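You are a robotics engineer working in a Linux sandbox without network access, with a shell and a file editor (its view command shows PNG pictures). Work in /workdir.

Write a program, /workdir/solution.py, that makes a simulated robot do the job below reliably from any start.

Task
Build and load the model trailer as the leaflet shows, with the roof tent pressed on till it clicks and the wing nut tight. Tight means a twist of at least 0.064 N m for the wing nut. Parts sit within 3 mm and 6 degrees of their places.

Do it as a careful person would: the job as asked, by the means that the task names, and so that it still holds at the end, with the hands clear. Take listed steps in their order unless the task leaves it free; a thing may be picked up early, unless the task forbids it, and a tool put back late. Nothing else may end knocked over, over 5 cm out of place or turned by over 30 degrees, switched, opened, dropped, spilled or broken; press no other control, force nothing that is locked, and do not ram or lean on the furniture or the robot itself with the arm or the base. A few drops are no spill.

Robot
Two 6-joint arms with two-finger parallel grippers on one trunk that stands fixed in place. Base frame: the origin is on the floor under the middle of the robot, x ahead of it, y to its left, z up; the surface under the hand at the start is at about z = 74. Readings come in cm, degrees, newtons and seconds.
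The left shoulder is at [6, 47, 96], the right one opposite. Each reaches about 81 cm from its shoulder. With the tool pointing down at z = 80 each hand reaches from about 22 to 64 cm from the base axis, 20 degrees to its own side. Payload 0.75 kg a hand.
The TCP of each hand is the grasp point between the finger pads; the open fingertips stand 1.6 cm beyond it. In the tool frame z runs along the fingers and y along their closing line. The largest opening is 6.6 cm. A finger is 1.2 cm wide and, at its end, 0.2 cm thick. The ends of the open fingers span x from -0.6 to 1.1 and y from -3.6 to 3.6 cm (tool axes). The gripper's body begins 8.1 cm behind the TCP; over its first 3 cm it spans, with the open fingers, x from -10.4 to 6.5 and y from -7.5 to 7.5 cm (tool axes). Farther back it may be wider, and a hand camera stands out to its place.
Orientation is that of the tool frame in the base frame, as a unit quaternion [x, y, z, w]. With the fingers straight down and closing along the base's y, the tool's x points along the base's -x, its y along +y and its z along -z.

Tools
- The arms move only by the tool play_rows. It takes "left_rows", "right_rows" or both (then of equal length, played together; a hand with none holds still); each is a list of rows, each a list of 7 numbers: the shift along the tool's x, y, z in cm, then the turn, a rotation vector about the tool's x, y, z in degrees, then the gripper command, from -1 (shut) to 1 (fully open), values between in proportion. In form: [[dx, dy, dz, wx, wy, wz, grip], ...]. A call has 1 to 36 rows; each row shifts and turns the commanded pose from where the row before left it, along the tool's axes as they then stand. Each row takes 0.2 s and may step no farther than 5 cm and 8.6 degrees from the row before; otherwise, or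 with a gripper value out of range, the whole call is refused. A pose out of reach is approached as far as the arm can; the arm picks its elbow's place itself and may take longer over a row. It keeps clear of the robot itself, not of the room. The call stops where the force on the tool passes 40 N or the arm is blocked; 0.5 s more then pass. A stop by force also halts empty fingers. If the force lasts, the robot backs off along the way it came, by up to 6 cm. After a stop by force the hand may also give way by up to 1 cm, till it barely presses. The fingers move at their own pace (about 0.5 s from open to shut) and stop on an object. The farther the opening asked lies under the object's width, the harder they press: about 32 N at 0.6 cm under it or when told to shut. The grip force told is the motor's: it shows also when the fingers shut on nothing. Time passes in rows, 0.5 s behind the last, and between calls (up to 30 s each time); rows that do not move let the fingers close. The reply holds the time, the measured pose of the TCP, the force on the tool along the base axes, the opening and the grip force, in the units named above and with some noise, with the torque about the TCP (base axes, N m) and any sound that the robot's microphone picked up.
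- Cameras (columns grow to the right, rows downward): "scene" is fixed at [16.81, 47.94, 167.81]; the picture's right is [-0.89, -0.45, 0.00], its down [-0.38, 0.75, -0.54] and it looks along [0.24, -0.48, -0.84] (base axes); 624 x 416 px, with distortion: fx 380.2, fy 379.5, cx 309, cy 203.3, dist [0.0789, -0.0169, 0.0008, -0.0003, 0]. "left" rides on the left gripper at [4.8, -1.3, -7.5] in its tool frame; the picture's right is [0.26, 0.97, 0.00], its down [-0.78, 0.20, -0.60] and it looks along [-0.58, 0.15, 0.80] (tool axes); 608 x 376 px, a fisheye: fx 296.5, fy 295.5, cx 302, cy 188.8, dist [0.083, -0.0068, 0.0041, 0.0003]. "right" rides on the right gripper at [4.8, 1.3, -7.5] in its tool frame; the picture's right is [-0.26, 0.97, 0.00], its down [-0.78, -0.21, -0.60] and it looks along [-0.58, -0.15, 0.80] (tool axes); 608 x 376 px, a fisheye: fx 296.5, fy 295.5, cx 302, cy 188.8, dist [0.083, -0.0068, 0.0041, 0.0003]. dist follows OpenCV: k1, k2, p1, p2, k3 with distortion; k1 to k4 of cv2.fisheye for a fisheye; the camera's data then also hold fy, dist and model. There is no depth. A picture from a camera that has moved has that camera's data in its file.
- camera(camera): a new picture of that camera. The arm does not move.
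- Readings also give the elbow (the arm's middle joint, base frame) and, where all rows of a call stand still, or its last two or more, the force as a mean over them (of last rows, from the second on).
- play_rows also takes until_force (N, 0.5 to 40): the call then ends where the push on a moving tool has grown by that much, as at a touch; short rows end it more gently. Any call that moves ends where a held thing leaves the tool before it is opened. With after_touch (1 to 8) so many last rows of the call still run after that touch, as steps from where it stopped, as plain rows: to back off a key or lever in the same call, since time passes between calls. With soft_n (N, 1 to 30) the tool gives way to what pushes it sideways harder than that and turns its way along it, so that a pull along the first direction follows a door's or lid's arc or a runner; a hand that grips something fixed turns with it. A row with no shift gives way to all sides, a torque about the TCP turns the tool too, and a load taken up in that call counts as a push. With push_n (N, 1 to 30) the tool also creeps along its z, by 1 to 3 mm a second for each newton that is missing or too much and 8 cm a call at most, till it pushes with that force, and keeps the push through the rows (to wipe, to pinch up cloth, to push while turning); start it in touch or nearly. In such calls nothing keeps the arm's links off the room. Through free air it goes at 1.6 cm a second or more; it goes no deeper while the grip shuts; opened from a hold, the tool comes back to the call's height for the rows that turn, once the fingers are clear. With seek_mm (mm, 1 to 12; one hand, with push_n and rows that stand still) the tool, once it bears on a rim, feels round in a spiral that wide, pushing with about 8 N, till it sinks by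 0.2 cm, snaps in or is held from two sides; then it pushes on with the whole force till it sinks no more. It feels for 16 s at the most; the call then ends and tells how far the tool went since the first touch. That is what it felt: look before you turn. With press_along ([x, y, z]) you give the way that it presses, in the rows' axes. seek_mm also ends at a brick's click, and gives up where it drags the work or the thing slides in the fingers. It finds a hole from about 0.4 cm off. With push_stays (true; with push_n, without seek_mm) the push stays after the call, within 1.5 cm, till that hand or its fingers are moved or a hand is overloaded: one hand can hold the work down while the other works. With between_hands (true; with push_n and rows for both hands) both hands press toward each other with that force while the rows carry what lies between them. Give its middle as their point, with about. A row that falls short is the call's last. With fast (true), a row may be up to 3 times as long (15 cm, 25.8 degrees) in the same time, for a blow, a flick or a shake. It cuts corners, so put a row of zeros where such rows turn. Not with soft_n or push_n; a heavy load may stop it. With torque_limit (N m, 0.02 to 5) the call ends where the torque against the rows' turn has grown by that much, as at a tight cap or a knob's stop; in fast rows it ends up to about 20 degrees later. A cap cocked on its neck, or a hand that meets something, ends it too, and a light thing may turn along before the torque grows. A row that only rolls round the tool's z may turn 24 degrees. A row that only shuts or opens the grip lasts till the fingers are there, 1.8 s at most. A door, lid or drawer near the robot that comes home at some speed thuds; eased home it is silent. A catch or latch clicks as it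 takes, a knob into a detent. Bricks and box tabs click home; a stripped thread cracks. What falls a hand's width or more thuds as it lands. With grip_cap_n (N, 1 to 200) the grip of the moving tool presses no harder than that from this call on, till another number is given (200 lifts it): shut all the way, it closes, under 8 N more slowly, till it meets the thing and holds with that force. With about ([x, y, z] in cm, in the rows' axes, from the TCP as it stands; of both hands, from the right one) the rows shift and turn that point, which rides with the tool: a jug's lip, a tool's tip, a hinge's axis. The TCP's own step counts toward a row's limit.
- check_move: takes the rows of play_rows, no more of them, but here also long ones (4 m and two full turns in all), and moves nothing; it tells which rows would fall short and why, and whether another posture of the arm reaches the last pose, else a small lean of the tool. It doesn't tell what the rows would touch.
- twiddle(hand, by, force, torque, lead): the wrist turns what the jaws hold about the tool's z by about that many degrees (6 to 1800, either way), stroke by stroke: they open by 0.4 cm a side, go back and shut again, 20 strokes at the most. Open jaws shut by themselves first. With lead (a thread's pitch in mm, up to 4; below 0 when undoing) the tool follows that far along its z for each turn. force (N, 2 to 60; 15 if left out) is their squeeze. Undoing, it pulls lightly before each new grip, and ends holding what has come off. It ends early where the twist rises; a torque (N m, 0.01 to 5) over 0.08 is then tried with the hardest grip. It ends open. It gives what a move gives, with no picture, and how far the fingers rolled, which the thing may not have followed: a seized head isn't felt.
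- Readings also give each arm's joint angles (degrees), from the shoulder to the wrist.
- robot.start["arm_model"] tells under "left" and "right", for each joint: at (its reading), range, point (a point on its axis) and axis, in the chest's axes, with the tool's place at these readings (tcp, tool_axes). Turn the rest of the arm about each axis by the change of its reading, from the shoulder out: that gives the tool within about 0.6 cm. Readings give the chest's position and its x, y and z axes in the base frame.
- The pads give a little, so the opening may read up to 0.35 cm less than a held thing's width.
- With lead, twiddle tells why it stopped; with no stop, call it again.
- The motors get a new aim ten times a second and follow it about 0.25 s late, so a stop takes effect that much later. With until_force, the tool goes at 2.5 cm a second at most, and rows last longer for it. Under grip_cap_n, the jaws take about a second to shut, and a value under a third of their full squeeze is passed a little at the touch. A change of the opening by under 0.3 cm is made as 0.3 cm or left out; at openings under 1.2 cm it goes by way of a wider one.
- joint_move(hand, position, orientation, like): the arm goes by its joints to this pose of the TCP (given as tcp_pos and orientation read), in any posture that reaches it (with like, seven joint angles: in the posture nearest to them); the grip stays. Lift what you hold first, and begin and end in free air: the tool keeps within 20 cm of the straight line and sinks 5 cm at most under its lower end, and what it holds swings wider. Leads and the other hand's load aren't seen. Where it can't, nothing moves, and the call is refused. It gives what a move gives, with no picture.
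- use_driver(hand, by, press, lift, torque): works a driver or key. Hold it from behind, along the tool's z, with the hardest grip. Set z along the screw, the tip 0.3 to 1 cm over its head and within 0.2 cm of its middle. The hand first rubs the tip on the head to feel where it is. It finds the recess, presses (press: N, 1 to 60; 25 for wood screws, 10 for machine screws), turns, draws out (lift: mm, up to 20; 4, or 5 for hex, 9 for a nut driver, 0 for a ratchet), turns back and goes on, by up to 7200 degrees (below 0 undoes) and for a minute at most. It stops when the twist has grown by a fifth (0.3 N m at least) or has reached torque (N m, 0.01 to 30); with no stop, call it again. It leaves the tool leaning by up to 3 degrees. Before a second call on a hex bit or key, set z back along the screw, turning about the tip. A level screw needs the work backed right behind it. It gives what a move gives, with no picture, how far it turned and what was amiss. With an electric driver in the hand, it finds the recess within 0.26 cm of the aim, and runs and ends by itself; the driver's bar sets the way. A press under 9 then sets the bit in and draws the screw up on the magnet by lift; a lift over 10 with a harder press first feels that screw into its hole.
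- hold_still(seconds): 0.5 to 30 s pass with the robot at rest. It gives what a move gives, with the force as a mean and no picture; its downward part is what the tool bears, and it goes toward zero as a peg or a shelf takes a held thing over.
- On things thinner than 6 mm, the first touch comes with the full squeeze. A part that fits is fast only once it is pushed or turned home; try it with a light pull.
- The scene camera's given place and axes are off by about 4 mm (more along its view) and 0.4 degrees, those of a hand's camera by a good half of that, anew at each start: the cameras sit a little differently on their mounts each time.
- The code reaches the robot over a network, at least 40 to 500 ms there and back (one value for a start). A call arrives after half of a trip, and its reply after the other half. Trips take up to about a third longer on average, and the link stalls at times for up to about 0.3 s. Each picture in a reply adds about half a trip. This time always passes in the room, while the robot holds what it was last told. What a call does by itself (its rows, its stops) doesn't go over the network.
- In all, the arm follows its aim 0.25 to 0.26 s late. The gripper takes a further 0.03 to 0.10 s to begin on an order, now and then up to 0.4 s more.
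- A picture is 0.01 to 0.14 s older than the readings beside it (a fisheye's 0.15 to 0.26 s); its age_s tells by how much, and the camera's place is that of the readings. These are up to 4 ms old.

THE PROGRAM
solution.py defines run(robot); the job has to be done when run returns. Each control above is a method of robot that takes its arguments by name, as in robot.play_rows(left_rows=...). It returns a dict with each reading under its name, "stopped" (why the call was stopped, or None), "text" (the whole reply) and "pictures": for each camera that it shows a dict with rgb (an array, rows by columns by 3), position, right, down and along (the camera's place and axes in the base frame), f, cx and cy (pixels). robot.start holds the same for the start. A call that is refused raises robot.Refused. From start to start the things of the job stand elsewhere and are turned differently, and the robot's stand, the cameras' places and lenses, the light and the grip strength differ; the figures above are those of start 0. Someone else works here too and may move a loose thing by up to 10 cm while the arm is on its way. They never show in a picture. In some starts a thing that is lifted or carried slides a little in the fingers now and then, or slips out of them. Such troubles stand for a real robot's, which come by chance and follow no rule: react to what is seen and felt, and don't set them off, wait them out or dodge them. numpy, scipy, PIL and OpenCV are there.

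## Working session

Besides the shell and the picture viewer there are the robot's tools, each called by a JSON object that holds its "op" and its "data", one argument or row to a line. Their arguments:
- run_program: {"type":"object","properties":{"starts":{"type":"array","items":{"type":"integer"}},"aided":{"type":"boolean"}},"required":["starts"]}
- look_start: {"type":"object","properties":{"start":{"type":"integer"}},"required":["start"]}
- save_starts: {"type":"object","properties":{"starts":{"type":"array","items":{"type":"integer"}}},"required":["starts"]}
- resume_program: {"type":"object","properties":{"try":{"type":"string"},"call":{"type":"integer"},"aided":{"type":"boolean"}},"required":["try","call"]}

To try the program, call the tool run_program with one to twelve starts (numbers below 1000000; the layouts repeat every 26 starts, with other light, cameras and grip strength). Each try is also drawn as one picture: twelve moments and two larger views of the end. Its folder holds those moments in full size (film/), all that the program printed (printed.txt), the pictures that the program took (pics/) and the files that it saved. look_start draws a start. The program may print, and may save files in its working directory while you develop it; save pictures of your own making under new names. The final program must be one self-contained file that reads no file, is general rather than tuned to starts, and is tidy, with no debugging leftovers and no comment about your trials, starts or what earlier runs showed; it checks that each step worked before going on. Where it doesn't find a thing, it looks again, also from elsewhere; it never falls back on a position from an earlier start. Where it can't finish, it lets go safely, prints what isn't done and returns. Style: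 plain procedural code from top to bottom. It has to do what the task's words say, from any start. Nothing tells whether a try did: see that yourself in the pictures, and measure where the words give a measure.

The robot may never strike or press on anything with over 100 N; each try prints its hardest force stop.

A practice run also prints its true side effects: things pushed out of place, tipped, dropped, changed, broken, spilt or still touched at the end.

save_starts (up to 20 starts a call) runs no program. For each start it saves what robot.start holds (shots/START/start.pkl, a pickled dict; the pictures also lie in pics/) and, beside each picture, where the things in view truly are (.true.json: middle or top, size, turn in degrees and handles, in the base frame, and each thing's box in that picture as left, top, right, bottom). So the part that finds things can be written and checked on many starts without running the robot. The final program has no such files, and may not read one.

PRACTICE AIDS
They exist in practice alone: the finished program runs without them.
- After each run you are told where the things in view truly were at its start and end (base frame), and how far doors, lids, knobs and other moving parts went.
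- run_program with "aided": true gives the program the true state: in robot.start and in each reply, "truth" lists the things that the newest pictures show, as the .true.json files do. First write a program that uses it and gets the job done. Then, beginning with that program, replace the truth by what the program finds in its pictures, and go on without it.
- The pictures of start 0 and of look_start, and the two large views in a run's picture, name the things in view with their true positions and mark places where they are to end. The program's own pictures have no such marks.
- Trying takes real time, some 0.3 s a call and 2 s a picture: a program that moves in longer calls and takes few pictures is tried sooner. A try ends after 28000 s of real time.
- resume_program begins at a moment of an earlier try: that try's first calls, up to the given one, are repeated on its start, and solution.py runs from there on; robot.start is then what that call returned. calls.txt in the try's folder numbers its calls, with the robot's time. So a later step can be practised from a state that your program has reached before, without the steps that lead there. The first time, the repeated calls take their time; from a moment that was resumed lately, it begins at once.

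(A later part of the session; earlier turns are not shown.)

```bash
cd /workdir; cat src/40_arms.py src/45_space.py
```

```text
# ---------------------------------------------------------------------------------------------
# The arms. Joint angles are true ones unless they are called "read": true = read + offsets.
# ---------------------------------------------------------------------------------------------
HANDS = ("left", "right")
SHOULDERS = {"left": np.array([6, 47, 96]), "right": np.array([6, -47, 96])}
UPPER_ARM, FOREARM, HAND_LENGTH, ELBOW_BEND = 30.585, 30.0, 19.97, 11.23
JOINT_LIMITS = np.array([(-110, -60, ELBOW_BEND + 14, -110, 12, -168), (110, 67, 160, 110, 120, 168)])
FRICTION_LAG = np.array([0.09, 0.7, 0.27, 0.1, 0.17, 0.1])
LEAST_STEP = np.array([0.04, 0.12, 0.1, 0.1, 0.1, 0.15])
WIDE_OPEN = 6.6


def arm_pose(hand, q):
    """The tool's frame at these joint angles."""
    elbow = frame(SHOULDERS[hand]) @ turn(2, q[0]) @ turn(1, q[1] + ELBOW_BEND) @ frame((0, 0, UPPER_ARM))
    wrist = elbow @ turn(1, q[2] - ELBOW_BEND) @ frame((0, 0, FOREARM))
    return wrist @ turn(2, q[3]) @ turn(1, q[4]) @ turn(2, q[5]) @ frame((0, 0, HAND_LENGTH))


def arm_joints(hand, poses):
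    """Joint angles for one tool frame or many. Out of reach, the elbow comes out straight."""
    wrist = poses[..., :3, 3] - HAND_LENGTH * poses[..., :3, 2] - SHOULDERS[hand]
    waist = np.arctan2(wrist[..., 1], wrist[..., 0])
    bend = np.arccos(np.clip(((wrist**2).sum(-1) - UPPER_ARM**2 - FOREARM**2) / (2 * UPPER_ARM * FOREARM), -1, 1))
    upper = np.arctan2(np.hypot(wrist[..., 0], wrist[..., 1]), wrist[..., 2])
    upper -= np.arctan2(FOREARM * np.sin(bend), UPPER_ARM + FOREARM * np.cos(bend))
    c, s, down, out = np.cos(waist), np.sin(waist), np.cos(upper + bend), np.sin(upper + bend)
    forearm = np.stack([c * down, s * down, -out, -s, c, 0 * c, c * out, s * out, down], -1)
    m = forearm.reshape(*np.shape(c), 3, 3) @ poses[..., :3, :3]
    joints = [waist, upper, bend, np.arctan2(m[..., 1, 2], m[..., 0, 2]),
              np.arccos(np.clip(m[..., 2, 2], -1, 1)), np.arctan2(m[..., 2, 1], -m[..., 2, 0])]
    return np.degrees(np.stack(joints, -1)) + (0, -ELBOW_BEND, ELBOW_BEND, 0, 0, 0)


def strain(hand, poses):
    """How hard tool frames are for an arm: 0 well inside its ranges, infinite beyond them."""
    joints = arm_joints(hand, poses)
    room = np.minimum(joints - JOINT_LIMITS[0], JOINT_LIMITS[1] - joints) / (10, 10, 30, 40, 20, 20)
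    return np.where(room.min(-1) > 0.1, (np.clip(1 - room, 0, 1) ** 2).sum(-1), np.inf)


def read_joints(reply, hand):
    """The joint readings, sharpened by the finer reading of the TCP."""
    mirror = -1 if hand == "left" else 1
    joints = np.delete(reply[hand + "_joint angles"], 2) * (mirror, 1, 1, mirror, 1, mirror)
    here = arm_pose(hand, joints)[:3, 3]
    rates = np.array([arm_pose(hand, joints + step)[:3, 3] - here for step in 0.01 * np.eye(6)]) / 0.01
    return joints + rates @ np.linalg.solve(rates.T @ rates + 0.02 * np.eye(3), reply[hand + "_tcp_pos"] - here)


def new_arm(reply, hand):
    """sense is the way that each joint last ran; bias is where it rests from its target, friction aside."""
    read = read_joints(reply, hand)
    return {"read": read, "aim": arm_pose(hand, read), "offsets": np.zeros(6), "sense": np.ones(6),
            "bias": np.array([0, 0.4, 0, 0, 0, 0]), "opening": WIDE_OPEN, "width": reply[hand + "_gripper_width"],
            "load": None, "parked": False}


def tool_pose(job, hand):
    arm = job["arms"][hand]
    return arm_pose(hand, arm["read"] + arm["offsets"])


def note_reply(job, reply):
    job["reply"] = reply
    for hand, arm in job["arms"].items():
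        arm["read"], arm["width"] = read_joints(reply, hand), reply[hand + "_gripper_width"]
        if reply["stopped"]:
            arm["aim"] = arm_pose(hand, arm["read"])
    return not reply["stopped"]


def play(job, hand, aims, **options):
    """Plays rows through these commanded frames. False if a call was stopped."""
    arm, rows, last = job["arms"][hand], [], job["arms"][hand]["aim"]
    grip = float(np.clip(2 * arm["opening"] / WIDE_OPEN - 1, -1, 1))
    for aim in aims:
        distance, angle = gap(last, aim)
        for left in range(int(max(distance / 4.9, angle / 8.5)) + 1, 0, -1):
            step = to_twist(inverse(last) @ aim) / left
            last = last @ from_twist(step)
            rows.append(([*map(float, step), grip], last))
    for first in range(0, len(rows), 36):
        batch = rows[first:first + 36]
        arm["aim"] = batch[-1][1]
        reply = job["robot"].play_rows(**{hand + "_rows": [row for row, _ in batch]}, **options)
        if not note_reply(job, reply):
            return False
        if "out of reach" in reply["text"]:
            arm["aim"] = arm_pose(hand, arm["read"])
            return False
    return True


def follow(job, hand, path, free=True, **options):
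    """Moves through a list of joint angles. Each target leads its joint by as much as friction holds
    that joint back; a move through free air also measures the joints' bias anew."""
    arm = job["arms"][hand]
    at, target, moved, targets = arm["read"], arm_joints(hand, arm["aim"]), np.zeros(6, bool), []
    for joints in path:
        step = joints - arm["offsets"] - at
        going = (np.abs(step) > LEAST_STEP) | (moved & (step * arm["sense"] > 0))
        turned = going & (step * arm["sense"] < 0)
        arm["sense"] = np.where(turned, -arm["sense"], arm["sense"])
        lead = arm["sense"] * FRICTION_LAG - arm["bias"]
        if turned.any() and not targets:
            targets.append(np.where(turned, at + lead, target))
        at, moved = np.where(going, at + step, at), moved | going
        target = np.where(going, at + lead, target)
        targets.append(target)
    done = play(job, hand, [arm_pose(hand, joints) for joints in targets + targets[-1:]], **options)
    if done and free:
        arm["bias"] = arm["bias"] + moved * 0.65 * np.clip(arm["read"] - at, -1.5, 1.5)
    return done


def line_path(hand, start, goal, step=2.0):
    """Joint angles along the straight way between two tool frames."""
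    distance, angle = gap(start, goal)
    count = int(max(distance / step, angle / (2 * step))) + 1
    return list(arm_joints(hand, np.array([blend(start, goal, (k + 1) / count) for k in range(count)])))


def swing_path(hand, start, goal):
    """Joint angles that change evenly between two sets of them, gently at both ends."""
    marks = [arm_pose(hand, start + (goal - start) * share) for share in np.linspace(0, 1, 7)]
    distance, angle = 6 * np.max([gap(a, b) for a, b in zip(marks, marks[1:])], axis=0)
    count = int(max(distance / 4.2, angle / 8)) + 1
    shares = np.r_[0.35, 1:count, count - 0.35, count] / count if count > 1 else (0.5, 1)
    return [start + (goal - start) * share for share in shares]


def glide(job, hand, pose, step=2.0, **options):
    return follow(job, hand, line_path(hand, tool_pose(job, hand), pose, step), **options)


def settle(job, hand, pose, tolerance=0.04):
    """Brings the tool to rest at a pose in free air."""
    for _ in range(5):
        distance, angle = gap(tool_pose(job, hand), pose)
        if distance < tolerance and angle < 6 * tolerance:
            break
        if not glide(job, hand, pose, 1.0):
            return False
    return True


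def set_opening(job, hand, opening, **options):
    job["arms"][hand]["opening"] = opening
    return play(job, hand, [job["arms"][hand]["aim"]] * 2, **options)


# ---------------------------------------------------------------------------------------------
# Free space: a map of how high things stand, against which the hand and its load are checked.
# ---------------------------------------------------------------------------------------------
CELL, MAP_CORNER, MAP_SIZE = 0.1, np.array([10, -75]), (900, 1500)
MARGINS = (0.1, 0.3, 0.6, 1.2, 2.0)


def skin(solids, spacing):
    """Points spread over the surfaces of convex solids."""
    points = []
    for corners in solids:
        for a, b, c in corners[ConvexHull(corners).simplices]:
            n = int(max(np.linalg.norm([b - a, c - a, c - b], axis=1)) / spacing * 1.5) + 1
            i, j = np.nonzero(np.add.outer(np.arange(n + 1), np.arange(n + 1)) <= n)
            points.append(a + np.outer(i, b - a) / n + np.outer(j, c - a) / n)
    points = np.concatenate([*solids, *points])
    return points[np.unique(np.round(points / spacing), axis=0, return_index=True)[1]]


def gripper_model():
    """The fingers as the camera sees them, and surface points of a finger and of the gripper's body."""
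    finger = finger_solids(1)
    tip, root = skin([np.concatenate(finger)], 0.25), skin(finger, 0.6)
    body = [block(-2.2, 2.2, -7.5, 7.5, -10.2, -7.0), block(3.6, 6.5, -3.6, 3.6, -11, -6.8),
            block(-10.4, 6.5, -3.2, 3.2, -15, -9.6), block(-3.5, 3.5, -3.5, 3.5, -24, -9.6)]
    return {"fingers": {side: make_shape(finger_solids(side)) for side in SIDES},
            "finger": np.vstack([tip[tip[:, 2] > -2], root[root[:, 2] < -2]]), "body": skin(body, 1.2)}


def height_map(job, without=()):
    """For each of the margins, the height of the things when they are grown by that margin."""
    heights = np.full(MAP_SIZE, job["board"]["pose"][2, 3] - BOARD_THICK, np.float32)
    solids = [carry(thing["pose"], solid) for thing in job["things"] for solid in thing["shape"]["solids"]
              if thing["pose"] is not None and thing["name"] not in without]
    for solid in sorted(solids, key=lambda solid: solid[:, 2].max()):
        cells = np.round((solid[:, 1::-1] - MAP_CORNER[::-1]) / CELL).astype(np.int32)
        cv2.fillConvexPoly(heights, cv2.convexHull(cells), float(solid[:, 2].max()))
    grown, kernels = [], [cv2.getStructuringElement(kind, (3, 3)) for kind in (cv2.MORPH_CROSS, cv2.MORPH_RECT)]
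    for step in range(1, round(MARGINS[-1] / CELL) + 1):
        heights = cv2.dilate(heights, kernels[step % 2])
        if round(step * CELL, 2) in MARGINS:
            grown.append(heights + step * CELL)
    return grown


def headroom(heights, points):
    """How far the lowest of the points lies above a height map."""
    cells = np.clip(np.round((points[:, :2] - MAP_CORNER) / CELL).astype(int), 0, np.array(MAP_SIZE) - 1)
    return (points[:, 2] - heights[cells[:, 0], cells[:, 1]]).min()


def finger_points(job, *openings):
    finger = job["gripper"]["finger"]
    return np.vstack([(finger + (0, opening / 2, 0)) * (1, side, 1) for side in SIDES for opening in openings])


def clearance(job, space, pose, fingers):
    """0 if the hand at this pose would touch something, up to 3 with ample room."""
    fingers, body = carry(pose, fingers), carry(pose, job["gripper"]["body"])
    level = 0
    while level < 3 and headroom(space[level], fingers) > 0 and headroom(space[level + 2], body) > 0:
        level += 1
    return level


def within_reach(hand, pose):
    """The pose, drawn level toward the shoulder as far as the arm needs it."""
    wrist = pose[:3, 3] - HAND_LENGTH * pose[:3, 2] - SHOULDERS[hand]
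    allowed = np.sqrt(max(59.5**2 - wrist[2] ** 2, 1)) / np.hypot(wrist[0], wrist[1])
    return frame((*wrist[:2] * min(0, allowed - 1), 0)) @ pose


def travel_path(job, hand, goal):
    """Joint angles of the lowest way to a pose that keeps well above everything: up, across, down."""
    arm, start = job["arms"][hand], tool_pose(job, hand)
    load = arm["load"]
    heights = height_map(job, [load["name"]] if load else [])[-1]
    points = [finger_points(job, arm["width"], arm["opening"])[::5], job["gripper"]["body"][::2]]
    points = np.vstack(points + ([carry(arm["hold"], load["skin"])] if load else []))
    ends = []
    for pose in (start, goal):
        rise = max(0.0, -headroom(heights, carry(pose, points)) + 0.3)
        ends.append(within_reach(hand, raised(pose, rise)) if rise else pose)
    for level in min(end[2, 3] for end in ends) + np.arange(0, 30, 2.0):
        up, over = (within_reach(hand, raised(end, level - end[2, 3])) if level > end[2, 3] else end for end in ends)
        across = swing_path(hand, arm_joints(hand, up), arm_joints(hand, over))
        if all(headroom(heights, carry(arm_pose(hand, joints), points)) > -0.3 for joints in across):
            break
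    corners = [(start, ends[0]), (ends[0], up), None, (over, ends[1]), (ends[1], goal)]
    return [joints for pair in corners if pair is None or gap(*pair)[0] > 0.05
            for joints in (line_path(hand, *pair) if pair else across)]


def travel(job, hand, goal):
    """Takes a hand to a pose, after the other one has made way."""
    other = HANDS[hand == "left"]
    if not job["arms"][other]["parked"]:
        park(job, other)
    job["arms"][hand]["parked"] = False
    return follow(job, hand, travel_path(job, hand, goal))


def pointing(yaw, lean=0.0, toward=0.0):
    """The tool pointing down, then leaning toward a bearing. At yaw 0 its camera faces away from the robot."""
    return turn(2, toward) @ turn(1, -lean) @ turn(2, yaw - toward) @ turn(1, 180)


def park(job, hand):
    side = 1 if hand == "left" else -1
    job["arms"][hand]["parked"] = True
    return follow(job, hand, travel_path(job, hand, frame((32, 42 * side, 100)) @ pointing(0)))
```

```bash
cd /workdir; cat src/50_sight.py src/55_find.py src/90_job.py
```

```text
# ---------------------------------------------------------------------------------------------
# Looking: pictures from the hands, and the errors of the cameras and joints.
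# ---------------------------------------------------------------------------------------------


def camera_frame(picture):
    axes = np.array([picture["right"], picture["down"], picture["along"]]).T
    return frame(picture["position"], Rotation.from_matrix(axes).as_matrix())


def seen_from(pose, origin, doubt):
    """A doubt given in the frame origin, as a doubt in the frame pose."""
    m = adjoint(inverse(pose) @ origin)
    return m @ doubt @ m.T


def measure_mount(job, hand, picture):
    """Where the camera truly sits on the tool, from how the open fingers show in its picture."""
    arm = job["arms"][hand]
    told = inverse(arm_pose(hand, arm["read"])) @ camera_frame(picture)
    marks = [(line + (0, side * arm["width"] / 2, 0), normal) for side in SIDES for line, normal in finger_model(side)[1]]
    screens = [block(0, 0.1, 0, 0.1, -30, -29)]
    doubt = seen_from(np.eye(4), told, spread(0.17, 0.17, 0.3, 0.17, 0.17, 0.17))
    fit = fit_pose(make_view(picture, told), make_shape([], marks, screens, 0.1), np.eye(4), doubt)
    return inverse(fit["pose"]) @ told if fit["match"] > 0.5 else told


def aim_view(job, view):
    """Sets a hand view's camera and fingers by the present calibration."""
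    arm = job["arms"][view["by"]]
    view["tool"] = arm_pose(view["by"], view["read"] + arm["offsets"])
    view["camera"] = view["tool"] @ arm["mount"]
    view["hand"] = [(job["gripper"]["fingers"][side], view["tool"] @ frame((0, side * view["width"] / 2, 0)), 0.1)
                    for side in SIDES]
    return view


def take_view(job, hand):
    arm = job["arms"][hand]
    picture = job["robot"].camera(camera=hand)["pictures"][hand]
    return aim_view(job, {**make_view(picture, None), "by": hand, "read": arm["read"], "width": arm["width"]})


def look_pose(job, hand, point, distance, yaw, lean=0.0, toward=0.0, lowest=0.0):
    """An easy pose near the wished one from which the point shows just above the fingertips, or None."""
    mount = job["arms"][hand]["mount"]
    ahead = mount[:3, 3] + unit((-0.28, -0.06 * mount[1, 3], 1)) * distance
    wish = pointing(yaw, lean, toward)
    turns = np.array([pointing(yaw + more, tilt, bearing) for more in (0, -30, 30, -60, 60)
                      for tilt in range(0, 56, 5) for bearing in range(0, 360, 30)])
    poses = frame(point) @ turns @ frame(-ahead)
    change = np.arccos(np.clip((np.einsum("nij,ij->n", turns, wish) - 2) / 2, -1, 1))
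    costs = np.where(poses[:, 2, 3] > lowest, strain(hand, poses) + 2 * change, np.inf)
    space, fingers = height_map(job), finger_points(job, WIDE_OPEN)
    for k in np.argsort(costs)[:60]:
        if costs[k] < np.inf and clearance(job, space, raised(poses[k], -2), fingers) == 3:
            return poses[k]
    return None


def find_board(picture, height):
    """The board's rough pose, from where the scene picture shows wood with plain table round it."""
    cell, corner = 0.5, np.array([0, -80])
    x, y = np.meshgrid(corner[0] + cell * np.arange(220), corner[1] + cell * np.arange(320), indexing="ij")
    local = carry(inverse(camera_frame(picture)), np.stack([x, y, np.full(x.shape, height)], -1))
    ground = cv2.remap(picture["rgb"], to_pixels(picture, local).astype(np.float32), None, cv2.INTER_LINEAR) + 4.0
    warmth, light = np.log(ground[..., 0] / ground[..., 2]), ground.max(2)
    lit = light > 0.45 * np.percentile(light, 95)
    table, wood = np.percentile(warmth[lit], (20, 95))
    evidence = (np.clip((2 * warmth - table - wood) / (0.5 * (wood - table)), -1, 1) * lit).astype(np.float32)
    best = (-np.inf, None)
    u, v = np.meshgrid(*[cell * np.arange(-100, 101)] * 2, indexing="ij")
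    for yaw in np.arange(-40, 40.1, 2):
        c, s = np.cos(np.radians(yaw)), np.sin(np.radians(yaw))
        beyond = np.maximum(np.abs(c * u + s * v) - BOARD_HALF[0], np.abs(c * v - s * u) - BOARD_HALF[1])
        pattern = np.select([beyond < -3, beyond < 0, beyond < 3], [0.3, 1, -1], 0).astype(np.float32)
        scores = cv2.filter2D(evidence, -1, pattern, borderType=cv2.BORDER_CONSTANT)
        at = np.unravel_index(scores.argmax(), scores.shape)
        if scores[at] > best[0]:
            best = (scores[at], flat(x[at], y[at], height, yaw))
    return best[1]


def calibrate(job, sightings):
    """Finds the joint offsets and the poses of the board and trailer that agree best with all sightings."""
    def poses_of(values):
        return {"board": flat(*values[12:16]), "trailer": flat(*values[16:18], values[14] + DECK_HEIGHT, values[18])}

    def misfit(values):
        poses, out = poses_of(values), [values[:12] / np.tile((1, 1, 1, 3, 3, 3), 2), (values[12:] - first[12:]) / 10]
        for view, name, seen, weight in sightings:
            offsets = values[6:12] if view["by"] == "right" else values[:6]
            camera = arm_pose(view["by"], view["read"] + offsets) @ job["arms"][view["by"]]["mount"]
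            miss = weight @ to_twist(inverse(camera @ seen) @ poses[name])
            out.append(miss / (1 + miss @ miss / 40) ** 0.25)
        return np.concatenate([*out, [(values[14] - TABLE_HEIGHT - BOARD_THICK) / 0.3]])

    board, trailer = job["board"]["pose"], job["trailer"]["pose"]
    first = np.r_[(*(job["arms"][hand]["offsets"] for hand in HANDS),
                   board[:3, 3], yaw_of(board), trailer[:2, 3], yaw_of(trailer))]
    values = least_squares(misfit, first, max_nfev=12).x
    job["arms"]["left"]["offsets"], job["arms"]["right"]["offsets"] = values[:6], values[6:12]
    for name, pose in poses_of(values).items():
        job[name]["pose"] = pose


def wrist_doubt(view, pose, shift, angle):
    """The doubt about a thing's pose that comes from the arm which holds the camera."""
    return seen_from(pose, view["tool"] @ frame((0, 0, -HAND_LENGTH / 2)), spread(*[shift] * 3, *[angle] * 3))


def sighting(view, name, fit):
    """A thing's pose as the camera saw it, with the weight that this deserves."""
    noise = np.linalg.inv(fit["info"] / 6 + 1e-4 * np.eye(6)) + wrist_doubt(view, fit["pose"], 0.07, 0.12)
    return view, name, inverse(view["camera"]) @ fit["pose"], np.linalg.cholesky(np.linalg.inv(noise)).T


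def sightings_in(job, view, shift, angle):
    out = []
    for name in ("trailer", "board"):
        thing, pose = job[name], job[name]["pose"]
        doubt = wrist_doubt(view, pose, shift, angle) + spread(shift, shift, 0.05, 0.1, 0.1, angle / 2)
        fit = fit_pose(view, thing["shape"], pose, doubt, blockers(job, view, thing))
        trace("  sighting", name, fit["match"], fit["count"], fit["strayed"], to_twist(inverse(pose) @ fit["pose"]))
        if fit["match"] > 0.5 and fit["count"] > 60:
            out.append(sighting(view, name, fit))
    return out


def blockers(job, view, *without):
    """The known things that may hide something in a view."""
    return [(thing["shape"], thing["pose"], 0.1) for thing in job["things"]
            if thing["pose"] is not None and not any(thing is other for other in without)]


# ---------------------------------------------------------------------------------------------
# Finding things.
# ---------------------------------------------------------------------------------------------
FOUND, SURELY_FOUND = 0.5, 0.75
ROUND = ("bottle", "wheel")
GREY, GREEN = ((0, 0), (0.05, -0.12)), ((-0.04, -0.25), (-0.02, -0.6))
TINTS = {  # the palest and the fullest look of each part's colour, as log(red / green) and log(blue / green)
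    "tank": ((-0.2, 0.17), (-0.65, 0.48)), "can": ((0.35, -0.04), (1.2, -0.2)), "chest": ((0.18, -0.7), (0.32, -1.8)),
    "bottle": ((0.42, -0.65), (0.75, -1.35)), "mudguard": GREEN, "side": GREEN, "end": GREEN, "cooler": GREY,
    "wheel": GREY, "rack": GREY, "hoop": ((0, 0), (0.2, -0.35)), "tent": ((0.08, -0.25), (0.25, -0.7)),
    "nut": ((0.03, -0.1), (0.35, -0.9))}
ON_SIDE, ON_END, UPSIDE_DOWN = (0, 90), (1, 90), (0, 180)
OTHER_RESTS = {"tank": (ON_SIDE, ON_END), "cooler": (ON_SIDE, ON_END, UPSIDE_DOWN), "chest": (ON_SIDE, ON_END),
               "can": (ON_SIDE, ON_END), "bottle": (ON_SIDE,), "mudguard": (ON_SIDE, UPSIDE_DOWN), "side": (ON_SIDE,),
               "end": (ON_SIDE,), "hoop": (ON_SIDE,), "rack": (), "wheel": (ON_SIDE,), "tent": (ON_SIDE, UPSIDE_DOWN),
               "nut": (ON_SIDE, UPSIDE_DOWN)}


def rough_poses(view, thing, guesses, radius, keep, others=(), colour=None):
    """Slides each guess over the table, up to radius each way, and gives those that best meet the picture."""
    maps, found = edge_maps(view), []
    limits = (maps.shape[2] - 1, maps.shape[1] - 1)
    for guess in guesses:
        index = visible_edges(view, thing["shape"], guess, others)
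        if len(index) < 12:
            continue
        index = index[np.random.default_rng(0).permutation(len(index))[:200]]
        pixels, normals, weights, motion = project_edges(view, thing["shape"], guess, index)
        motion = motion[:, :, :3] @ guess[:2, :3].T
        steps = np.arange(-radius, radius + 1e-6, max(radius / 12, 2.5 / np.abs(motion).max((1, 2)).mean()))
        shifts = np.stack(np.meshgrid(steps, steps), -1).reshape(-1, 2)
        at = np.clip(pixels + (shifts @ motion.reshape(-1, 2).T).reshape(len(shifts), -1, 2) + 0.5, 0, limits).astype(int)
        channel = np.round(np.arctan2(normals[:, 1], normals[:, 0]) * 8 / np.pi).astype(int) % 8
        scores = 1 / (1 + (maps[channel, at[..., 1], at[..., 0]] / 3) ** 2) @ weights / (weights.sum() + 3)
        if colour is not None:
            inside = (0.7 * at + 0.3 * at.mean(1, keepdims=True)).astype(int)
            scores *= 0.2 + colour[inside[..., 1], inside[..., 0]].mean(1)
        found.append((scores.max(), frame((*shifts[scores.argmax()], 0)) @ guess))
    best = []
    for _, pose in sorted(found, key=lambda entry: -entry[0]):
        if len(best) < keep and all(np.dot(gap(pose, other), (1, 0.07)) > 1 for other in best):
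            best.append(pose)
    return best


def find_trailer(job, view, middle, reach):
    """The trailer's best fit within reach of a point on the board, or None."""
    trailer, steps = job["trailer"], np.arange(-reach, reach + 1, 5)
    guesses = [frame((x, y, 0)) @ middle @ turn(2, yaw) for x in steps for y in steps for yaw in (-6, 0, 6)]
    fits = [fit_pose(view, trailer["shape"], pose, wrist_doubt(view, pose, 0.6, 2.5) + spread(1, 1, 0.1, 0.1, 0.1, 3))
            for pose in rough_poses(view, trailer, guesses, 3.5, 3)]
    fits = [fit for fit in fits if fit["match"] > 0.55 and fit["count"] > 100]
    return max(fits, key=lambda fit: fit["match"], default=None)


def ground_height(job, points):
    """The height of the board or table under each point."""
    board = job["board"]["pose"]
    on_board = (np.abs(carry(inverse(board), points)[..., :2]) < BOARD_HALF).all(-1)
    return board[2, 3] - BOARD_THICK * ~on_board


def rested(job, thing, pose):
    """The pose, raised or lowered until the thing touches the board or table."""
    points = carry(pose, thing["skin"])
    return raised(pose, (ground_height(job, points) - points[:, 2]).max())


def rest_guesses(job, thing, spot, rest):
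    """Ways in which a thing may lie at a spot on one of its sides, also leaning on the board's edge."""
    middle, size = thing["skin"].mean(0), np.ptp(thing["skin"], axis=0).max()
    board = job["board"]["pose"]
    local = carry(inverse(board), (*spot, 0))[:2]
    beyond = np.abs(local) - BOARD_HALF
    outward = yaw_of(board) + (90 * np.sign(local[1]) if beyond[1] > beyond[0] else 180 * (local[0] < 0))
    tilts = (0, min(16, 55 / size)) if -1.5 < beyond.max() < size / 2 + 1 else (0,)
    upright = rest[2, 2] > 0.9
    span = 1 if upright and thing["kind"] in ROUND else 180 if abs(rest[2, 2]) > 0.9 and thing["kind"] != "rack" else 360
    return [rested(job, thing, flat(*spot, 0, outward) @ turn(1, tilt) @ turn(2, yaw) @ rest @ frame(-middle))
            for tilt in tilts for yaw in np.arange(0, span, np.clip(90 / size, 6, 20))]


def tint_map(view, kind):
    """How well each pixel's colour suits a kind of part, washed out by glare or not."""
    logs = np.log(cv2.blur(view["lens"]["rgb"], (3, 3)) + np.float32(6))
    chroma = logs[..., ::2] - logs[..., 1:2]
    pale, full = np.array(TINTS[kind], np.float32)
    share = np.clip((chroma - pale) @ (full - pale) / ((full - pale) @ (full - pale)), 0, 1)
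    return np.exp(-((chroma - pale - share[..., None] * (full - pale)) ** 2).sum(2) / (2 * 0.08**2))


def open_map(view, known):
    """1 where the picture shows neither the fingers nor one of the known things."""
    mask = np.ones(view["gx"].shape[:2], np.uint8)
    for shape, pose, _ in [*view["hand"], *known]:
        for solid in shape["solids"]:
            local = carry(inverse(view["camera"]) @ pose, solid)
            local = ((local[:, None] + local[::len(local) // 9 + 1]) / 2).reshape(-1, 3)
            local = local[local[:, 2] > 0.3]
            if len(local) and np.ptp(solid[:, 1]) < BOARD_HALF[1] * 1.9:
                cv2.fillConvexPoly(mask, cv2.convexHull(to_pixels(view["lens"], local).astype(np.int32)), 0)
    return cv2.erode(mask, np.ones((9, 9), np.uint8))


def likely_spots(job, thing, views, count):
    """Spots on the table where the views show the thing's colour with edges that nothing known explains."""
    cell, board = 0.5, job["board"]
    local = np.stack(np.meshgrid(np.arange(-23, 34, cell), np.arange(-54, 54, cell), [0], indexing="ij"), -1)[:, :, 0]
    ground = carry(board["pose"], local)
    ground[..., 2] = ground_height(job, ground) + min(1.5, 0.6 * np.ptp(thing["skin"], axis=0).min())
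    rim = carry(board["pose"], board["shape"]["points"][(np.abs(board["shape"]["points"][:, :2]) > np.array(BOARD_HALF) - 0.01).any(1)])
    total, weight = 0, 0.3
    for view in views:
        seen, back = open_map(view, blockers(job, view, thing)), inverse(view["camera"])
        edges = (edge_maps(view).min(0) < 1.5).astype(np.uint8) * seen
        for pixel in to_pixels(view["lens"], carry(back, rim)).astype(int):
            cv2.circle(edges, tuple(map(int, pixel)), 6, 0, -1)
        tint = tint_map(view, thing["kind"])
        evidence = cv2.GaussianBlur(tint * seen * np.minimum(1, 3 * cv2.blur(edges.astype(np.float32), (21, 21))), (0, 0), 4)
        points = carry(back, ground)
        pixels = to_pixels(view["lens"], points).astype(np.float32)
        steep = (view["camera"][2, 3] - ground[..., 2]) / np.linalg.norm(points, axis=2)
        share = cv2.remap(seen, pixels, None, cv2.INTER_NEAREST) * (points[..., 2] > 1) * steep**3 * 30 / np.linalg.norm(points, axis=2)
        total, weight = total + share * cv2.remap(evidence, pixels, None, cv2.INTER_LINEAR), weight + share
    scores, spots = cv2.GaussianBlur((total / weight).astype(np.float32), (0, 0), 1.5), []
    while len(spots) < count and scores.max() > 0.04:
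        at = np.unravel_index(scores.argmax(), scores.shape)
        spots.append(ground[at])
        scores[np.linalg.norm(ground - ground[at], axis=2) < 3] = 0
    return spots


def agree(job, thing, pose, doubt, views):
    """Fits a pose to several views in turn. Gives it with a score of how well they bear it out."""
    hits, edges, tints = 0, 12, []
    for view in views:
        slack = wrist_doubt(view, pose, 0.1, 0.25)
        fit = fit_pose(view, thing["shape"], pose, doubt + slack, blockers(job, view, thing))
        if fit["count"] == 0:
            continue
        hits, edges = hits + fit["count"] / (1 + 0.015 * fit["strayed"] ** 2), edges + fit["count"] / fit["match"]
        info = np.linalg.inv(np.linalg.inv(fit["info"] / 4 + 1e-4 * np.eye(6)) + slack)
        doubt = np.linalg.inv(np.linalg.inv(doubt) + info)
        pose = pose @ from_twist(doubt @ info @ to_twist(inverse(pose) @ fit["pose"]))
    sunk = rested(job, thing, pose)[2, 3] - pose[2, 3]
    return hits / edges, pose


def best_views(job, thing, point, views, count):
    """The views that show the space round a point best."""
    cloud = point + 1.5 * unit(np.random.default_rng(0).normal(size=(30, 3))) * (1, 1, 0.3)
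    scores = []
    for view in views:
        local = carry(inverse(view["camera"]), cloud)
        shown = in_picture(view, to_pixels(view["lens"], local), 8) & (local[:, 2] > 1)
        shown &= ~hidden(cloud, view["camera"][:3, 3], view["hand"] + blockers(job, view, thing))
        scores.append(shown.mean() ** 2 * 30 / max(18, np.linalg.norm(local[0])))
    return [views[k] for k in np.argsort(scores)[::-1][:count] if scores[k] > 0.25]


def loose_doubt(pose, thing):
    middle = frame(carry(pose, thing["skin"].mean(0)))
    return seen_from(pose, middle, spread(0.35, 0.35, 0.2, 5, 5, 7))


def locate(job, thing, views):
    """Searches the views for a loose thing. Gives its pose, or None."""
    best = (FOUND, None)
    spots = likely_spots(job, thing, views, 4)
    for rests in ([np.eye(4)], [turn(axis, angle) for axis, angle in OTHER_RESTS[thing["kind"]]]):
        for spot in spots:
            near = best_views(job, thing, spot, views, 4)
            if not near or best[0] > SURELY_FOUND:
                continue
            others, tint = blockers(job, near[0], thing), tint_map(near[0], thing["kind"])
            for rest in rests:
                guesses = rest_guesses(job, thing, spot[:2], rest)
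                for pose in rough_poses(near[0], thing, guesses, 2.5, 3, others, tint):
                    pose = rested(job, thing, pose)
                    found = agree(job, thing, pose, loose_doubt(pose, thing), near)
                    trace("   try", thing["name"], spot, rest[2, :3], len(near), found[0], to_twist(found[1]))
                    best = max(best, found, key=lambda entry: entry[0])
    return best


SURVEY = (  # hand, what to look at, a point on it, distance, and the tool's yaw, lean and bearing of lean
    ("right", "trailer", (0, 2, 0), 25, 0, 0, 0), ("right", "trailer", (0, 0, 0), 21, 90, 25, 90),
    ("right", "trailer", (0, 0, 0), 21, 160, 25, 0), ("right", "board", (0, -28, 2), 28, 30, 0, 0),
    ("right", "board", (-12, -38, 0), 26, -70, 0, 0), ("right", "trailer", (0, -2, 0), 21, -60, 30, 0),
    ("left", "trailer", (0, 8, 0), 27, -50, 20, -50), ("left", "trailer", (0, 11, 0), 21, -130, 35, -30),
    ("left", "trailer", (0, 13, 0), 21, 40, 30, -70), ("left", "board", (8, 27, 0), 27, -30, 0, 0),
    ("left", "board", (20, 33, 0), 26, 20, 10, 0), ("left", "board", (0, 42, 0), 27, 80, 0, 0),
    ("left", "board", (-15, 38, 0), 26, 130, 0, 0), ("left", "board", (-13, 24, 0), 26, -110, 0, 0))


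def survey(job):
    """Looks over the table with both hands and calibrates the arms by it. Gives the views."""
    board, trailer = job["board"], job["trailer"]
    board["pose"] = find_board(job["robot"].start["pictures"]["scene"], TABLE_HEIGHT + BOARD_THICK)
    trailer["pose"] = raised(board["pose"], DECK_HEIGHT)
    views, sightings = [], []
    for hand, name, point, distance, *bearing in SURVEY:
        pose = look_pose(job, hand, carry(job[name]["pose"], point), distance, *bearing, lowest=TABLE_HEIGHT + 16)
        if pose is None or not travel(job, hand, pose):
            continue
        view = take_view(job, hand)
        views.append(view)
        known = sum(other["by"] == hand and seen == "trailer" for other, seen, _, _ in sightings)
        if known:
            sightings += sightings_in(job, view, 0.7 / known, 1.8 / known)
        else:
            fit = find_trailer(job, view, trailer["pose"], 5)
            sightings += [sighting(view, "trailer", fit)] if fit else []
        calibrate(job, sightings)
        trace("survey", hand, [name for other, name, _, _ in sightings if other is view], job["arms"][hand]["offsets"], to_twist(board["pose"]), to_twist(inverse(board["pose"]) @ trailer["pose"]))
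    sightings = [found for view in views for found in sightings_in(job, aim_view(job, view), 0.12, 0.25)]
    calibrate(job, sightings)
    trace("calibrated", len(sightings), *(arm["offsets"] for arm in job["arms"].values()), to_twist(board["pose"]), to_twist(inverse(board["pose"]) @ trailer["pose"]))
    return [aim_view(job, view) for view in views]


# ---------------------------------------------------------------------------------------------
# The job.
# ---------------------------------------------------------------------------------------------
MODELS = {"board": board_model, "trailer": trailer_model, "mudguard": mudguard_model, "tank": tank_model,
          "cooler": cooler_model, "chest": chest_model, "can": can_model, "bottle": bottle_model,
          "side": side_model, "end": end_model, "hoop": hoop_model, "rack": rack_model, "wheel": wheel_model,
          "tent": tent_model, "nut": nut_model}


def new_job(robot):
    job = {"robot": robot, "reply": robot.start, "gripper": gripper_model(), "things": [],
           "arms": {hand: new_arm(robot.start, hand) for hand in HANDS}}
    for kind, model in MODELS.items():
        shape = make_shape(*model(), 0.6 if kind == "board" else 0.3)
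        points = None if kind in ("board", "trailer") else skin(shape["solids"], 0.5)
        for number in range(2 if kind in ("mudguard", "can", "side", "end", "hoop") else 1):
            job["things"].append({"name": f"{kind} {number + 1}", "kind": kind, "shape": shape, "skin": points, "pose": None})
    job["board"], job["trailer"] = job["things"][:2]
    for hand in HANDS:
        job["arms"][hand]["mount"] = measure_mount(job, hand, robot.start["pictures"][hand])
    return job
```

```bash
cd /workdir; cat build.py dev/lib.py dev/tail.py dev/x_survey.py dev/t8.py lay.py
```

```text
"""build.py [final] [extra files...]: joins src/ into solution.py"""
import glob, re, sys
final = 'final' in sys.argv
text = ''.join(open(f).read().rstrip() + '\n\n\n' for f in sorted(glob.glob('/workdir/src/*.py')))
if final:
    text = ''.join(l for l in text.splitlines(True) if not re.match(r'\s*(trace|checkpoint)\(', l)).rstrip() + '\n'
else:
    text += ''.join(open(f).read() + '\n\n' for f in sys.argv[1:]) + open('/workdir/dev/tail.py').read()
compile(text, 'solution.py', 'exec')
open('/workdir/solution.py', 'w').write(text)
print(len(text.splitlines()), 'lines')
"""all source sections in one namespace, with the file names kept for tracebacks"""
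import glob as _g, os as _o
for _f in sorted(_g.glob('/workdir/src/*.py')):
    if _o.path.basename(_f) < _o.environ.get('UPTO','99'): exec(compile(open(_f).read(),_f,'exec'))
np.set_printoptions(suppress=True,linewidth=200,precision=2)
def draw(view,items,scale=2,g=.6,others=()):
    im=np.ascontiguousarray((255*(view['lens']['rgb']/255.)**g).astype(np.uint8)[:,:,::-1])
    im=cv2.resize(im,None,fx=scale,fy=scale,interpolation=cv2.INTER_CUBIC)
    for shape,pose,*rest in items:
        idx=visible_edges(view,shape,pose,others)
        if not len(idx): continue
        px,n,w,m=project_edges(view,shape,pose,idx);pl,cl=edge_peaks(view,px,n,6)
        hit=((np.abs(pl)<1)*np.minimum(1,3*cl)).max(1)
        for p,nn,h in zip(px,n,hit):
            t=np.array([nn[1],-nn[0]])*1.2;a=((p+.5)*scale-.5-t)*16;b=((p+.5)*scale-.5+t)*16
            cv2.line(im,tuple(a.astype(int)),tuple(b.astype(int)),rest[0] if rest else (0,255,0) if h>.5 else (255,0,255),1,cv2.LINE_AA,4)
    return im
def crop(im,view,shape,pose,n=380,scale=2,pad=12):
    px=to_pixels(view['lens'],carry(inverse(view['camera'])@pose,shape['points']))
    px=px[in_picture(view,px,0)]
    if not len(px): return np.zeros((n,n,3),np.uint8)
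    c=(px.min(0)+px.max(0))/2;h=(px.max(0)-px.min(0)).max()/2+pad;s=n/2/h/scale
    return cv2.warpAffine(im,np.array([[s,0,n/2-c[0]*scale*s],[0,s,n/2-c[1]*scale*s]]),(n,n),flags=cv2.INTER_AREA if s<1 else cv2.INTER_LINEAR)
def label(im,t):
    cv2.putText(im,str(t),(4,16),0,.5,(0,0,0),3);cv2.putText(im,str(t),(4,16),0,.5,(0,255,255),1);return im
def tile(ims,cols,out='/workdir/v/a.png'):
    h=max(i.shape[0] for i in ims);w=max(i.shape[1] for i in ims)
    ims=[np.pad(i,((0,h-i.shape[0]+2),(0,w-i.shape[1]+2),(0,0))) for i in ims]
    while len(ims)%cols:ims.append(ims[0]*0)
    cv2.imwrite(out,np.vstack([np.hstack(ims[i:i+cols]) for i in range(0,len(ims),cols)]))
import pickle, time, json
def trace(*items): print(*(f"{x:.2f}" if isinstance(x,(float,np.floating)) else x for x in items))
def checkpoint(*a): pass
_PIC={}
def load_log(run):
    out=[];d=(_g.glob(f'/workdir/runs/{run}') or _g.glob(f'/workdir/runs/{run}*'))[0]
    with open(d+'/log.pkl','rb') as f:
        while True:
            try: out.append(pickle.load(f))
            except EOFError: break
    numbers=sorted({int(_o.path.basename(p).split('_')[0]) for p in _g.glob(d+'/pics/*.png')})
    calls=[i for i,e in enumerate(out) if e[2]['pictures']]
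    _PIC[d]=dict(zip(calls[::-1],numbers[::-1])) if len(calls)!=len(numbers) else dict(zip(calls,numbers))
    return d,out
def with_pictures(d,n,reply):
    reply=dict(reply);reply['pictures']={k:{**p,'rgb':cv2.imread(f'{d}/pics/{_PIC[d][n]:03d}_{k}.png')[:,:,::-1].copy()} for k,p in reply['pictures'].items()}
    return reply
class Replay:
    """feeds the replies of a logged try back to the code"""
    class Refused(Exception): pass
    class Done(Exception): pass
    def __init__(s,run,n=0):
        s.d,s.log=load_log(run);s.n=n;s.start=with_pictures(s.d,0,s.log[0][2])
    def __getattr__(s,name):
        def call(**k):
            s.n+=1
            if s.n>=len(s.log) or s.log[s.n][0]!=name: raise s.Done(s.n)
            return with_pictures(s.d,s.n,s.log[s.n][2])
        return call
def survey_of(run):
    """job and views of a logged survey"""
    d,L=load_log(run);ck=sorted(_g.glob(d+'/ck_*.pkl'),key=lambda f:int(f.split('_')[-1][:-4]))[0]
    old=pickle.load(open(ck,'rb'));n=int(ck.split('_')[-1][:-4])
    job=new_job(Replay(run));job['arms']=old['arms'];job['board']['pose']=old['board']['pose'];job['trailer']['pose']=old['trailer']['pose']
    views=[];last=None
    for i,(name,k,r) in enumerate(L[:n+1]):
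        if name=='camera':
            h=k['camera'];p=with_pictures(d,i,r)['pictures'][h]
            views.append(aim_view(job,{**make_view(p,None),'by':h,'read':read_joints(last,h),'width':last[h+'_gripper_width']}))
        else: last=r
    return job,views
KIND={'model water tank':'tank','model cool box':'cooler','model tool chest':'chest','model gas bottle':'bottle','model fuel can':'can','model mudguard':'mudguard','long side panel':'side','short end panel':'end','rack hoop':'hoop','roof rack':'rack','trailer spare wheel':'wheel'}
def truth_of(start):
    T={}
    for c in ['scene','left','right']:
        for t in json.load(open(f'/workdir/shots/{start%26}/pics/000_{c}.true.json'))['things']: T[(t['name'],tuple(t['centre']))]={**t,'kind':KIND[t['name']]}
    return list(T.values())
def truth_pose(t,shape):
    low,high=shape['bounds'][:,0].min(0),shape['bounds'][:,1].max(0)
    swap=(t['size'][0]>t['size'][1])!=(high[0]-low[0]>high[1]-low[1])
    return flat(*t['centre'],t['yaw']+90*swap)@frame(-(low+high)/2)
STARTS11=[1,6,8,10,11,14,15,16,17,21,23,25]


# ---- development harness (not part of the final program) ----
import pickle as _pickle, time as _time, traceback as _traceback
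np.set_printoptions(suppress=True, linewidth=220, precision=2)
_state = {"calls": 0, "t0": _time.time(), "robot": 0.0}


_trace_file = open("trace.txt", "a")


def trace(*items):
    print(f"[{_state['calls']}]", *(f"{x:.2f}" if isinstance(x, (float, np.floating)) else x for x in items), flush=True, file=_trace_file)


def _slim(reply):
    out = dict(reply)
    out["pictures"] = {k: {a: b for a, b in p.items() if a != "rgb"} for k, p in (reply.get("pictures") or {}).items()}
    return out


class _Log:
    def __init__(self, robot):
        self.robot, self.start, self.Refused = robot, robot.start, robot.Refused
        self.file = open("log.pkl", "wb")
        _pickle.dump(("start", {}, _slim(robot.start)), self.file)

    def __getattr__(self, name):
        def call(**arguments):
            t = _time.time()
            reply = getattr(self.robot, name)(**arguments)
            _state["robot"] += _time.time() - t
            _state["calls"] += 1
            _pickle.dump((name, arguments, {**_slim(reply), "real": _time.time() - t}), self.file)
            self.file.flush()
            if reply["stopped"] or "out of reach" in reply["text"] or "ound" in reply["text"].replace("round", ""):
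                trace("NOTE", name, [line for line in reply["text"].split("\n") if not line.startswith(("left", "right", "chest", "time"))])
            return reply
        return call


def checkpoint(job, label):
    kept = {k: v for k, v in job.items() if k != "robot"}
    with open(f"ck_{_state['calls']}.pkl", "wb") as f:
        _pickle.dump(kept, f)
    trace("CHECKPOINT", label, "time", job["reply"]["time"], "real", _time.time() - _state["t0"])


_run = run


def run(robot):
    print("began", _time.strftime("%H:%M:%S"))
    try:
        _run(_Log(robot))
    except Exception:
        print(_traceback.format_exc()[-400:]); trace(_traceback.format_exc())
    print("ended", _time.strftime("%H:%M:%S"), "calls", _state["calls"], "real", round(_time.time() - _state["t0"]), "in robot", round(_state["robot"]), "cpu", round(_time.process_time()))
def run(robot):
    job = new_job(robot)
    views = survey(job)
    checkpoint({**job, "views": [{k: v for k, v in view.items() if k in ("by", "read", "width")} for view in views]}, "survey")
    trailer = job["trailer"]
    hand = "right"
    def err(pose): return to_twist(frame(-pose[:3, 3]) @ tool_pose(job, hand) @ inverse(frame((0, 0, 0), pose[:3, :3])))
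    def grasp():
        poses = np.array([trailer["pose"] @ frame((0, -2.65, 0.15)) @ pointing(0, lean, 0) @ frame((-0.0, 0, -1.66)) for lean in range(0, 45, 3)])
        return poses[np.argmin(strain(hand, poses) + np.arange(len(poses)) * 0.05)]
    job["arms"][hand]["opening"] = 2.8
    for height in (5, 2):
        pose = raised(grasp(), height)
        travel(job, hand, pose) if height == 5 else glide(job, hand, pose, 1)
        trace("arrived", err(pose))
        view = take_view(job, hand)
        fit = fit_pose(view, trailer["shape"], trailer["pose"], wrist_doubt(view, trailer["pose"], 0.15, 0.25))
        trace("close fit", fit["match"], fit["count"], to_twist(inverse(trailer["pose"]) @ fit["pose"]))
        trailer["pose"] = fit["pose"]
    pose = grasp()
    glide(job, hand, raised(pose, 0.8), 0.5)
    glide(job, hand, pose, 0.4); trace("down", err(pose), job["reply"]["right_wrist_force"])
    set_opening(job, hand, 0); trace("shut", err(pose), job["reply"]["right_wrist_force"], job["arms"][hand]["width"])
    pivot = frame(carry(trailer["pose"], (0, -2.65, 0)))
    shift = frame((-6, 1.5, 0)) @ pivot @ turn(2, -35) @ inverse(pivot)
    goal = shift @ pose
    glide(job, hand, goal, 0.7, free=False); trace("dragged", err(goal), job["reply"]["right_wrist_force"], job["arms"][hand]["width"])
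    set_opening(job, hand, 2.6)
    glide(job, hand, raised(tool_pose(job, hand), 2))
    job["arms"][hand]["opening"] = 6.6
    glide(job, hand, raised(tool_pose(job, hand), 6))
    view = take_view(job, hand)
    fit = find_trailer(job, view, shift @ trailer["pose"], 0)
    trace("after", fit and (fit["match"], to_twist(inverse(shift @ trailer["pose"]) @ fit["pose"])))
from lib import *
import sys,lib
verbose=len(sys.argv)>3
if not verbose: lib.trace=lambda *a:None
HOLD={'side 1':(-12.5,-10.05,1.33,90),'side 2':(-12.5,10.95,1.33,90),'end 1':(-13,-27.55,1.33,90),'end 2':(-8,-27.55,1.33,90),'hoop 1':(-3,-25.54,1.33,90),'hoop 2':(1.8,-25.54,1.33,90),'rack 1':(10.53,-29.05,1.08,0)}
ims=[]
for s in eval(sys.argv[2]):
    job,views=survey_of(f'{sys.argv[1]}_start{s}');T=truth_of(s);by={t['name']:t for t in job['things']};t0=time.time();out=[]
    for n,p in HOLD.items():
        th=by[n];pose=job['board']['pose']@flat(*p)
        sc,th['pose']=agree(job,th,pose,spread(.15,.15,.1,1.5,1,1),best_views(job,th,carry(pose,(0,0,2)),views,3));out.append(f'{sc:.2f}')
    for n in ['tank 1','chest 1','can 1','can 2','bottle 1','mudguard 1','mudguard 2','wheel 1','cooler 1','tent 1','nut 1']:
        th=by[n];t1=time.time();sc,th['pose']=locate(job,th,views)
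        if th['pose'] is None: out.append(f'{n} NONE');ims.append(np.zeros((10,10,3),np.uint8));continue
        lo,hi=th['shape']['bounds'][:,0].min(0),th['shape']['bounds'][:,1].max(0);c=carry(th['pose'],(lo+hi)/2)
        cand=[t for t in T if t['kind']==th['kind']]
        if cand:
            t=min(cand,key=lambda t:np.linalg.norm(t['centre']-c));e=np.linalg.norm((c-t['centre'])[:2]);et=abs(tilt_of(th['pose'])-t['tilt'])
            out.append(f'{n[:4]} {sc:.2f}'+(f' ERR {e:.1f} {et:.0f}' if e>1.2 or et>6 else ''))
        else: out.append(f"{n[:4]} {sc:.2f} {carry(inverse(job['board']['pose']),c)} T{tilt_of(th['pose']):.0f}")
        v=(best_views(job,th,c,views,1) or views)[0];ims.append(label(crop(draw(v,[(th['shape'],th['pose'])],2,g=.8),v,th['shape'],th['pose'],160),f'{s} {sc:.2f}'))
    print(s,f'{time.time()-t0:.0f}s',' | '.join(out),flush=True)
tile(ims,11)
import json,pickle,collections
names=collections.Counter()
for s in range(26):
    T={}
    for c in ['scene','left','right']:
        for t in json.load(open(f'shots/{s}/pics/000_{c}.true.json'))['things']:
            T[(t['name'],tuple(t['centre']))]=t
    for k in T: names[k[0]]+=1
    r=[t for t in T.values() if t['name']=='roof rack']
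    o=(r[0]['centre'][0]-56.5,r[0]['centre'][1]+35.8) if r else (0,0)
    out=[]
    for k in sorted(T):
        t=T[k]
        if t['yaw']==-90 and t['tilt']==0 and t['name'] in('long side panel','short end panel','rack hoop','roof rack'): continue
        out.append('%s(%.0f,%.0f,%.1f y%d%s)'%(t['name'].split()[-1],t['centre'][0],t['centre'][1],t['foot_top_z'][0],t['yaw'],' T%d'%t['tilt'] if t['tilt'] else ''))
    print(s,'off %.1f %.1f'%o,' '.join(out))
print(names)
```

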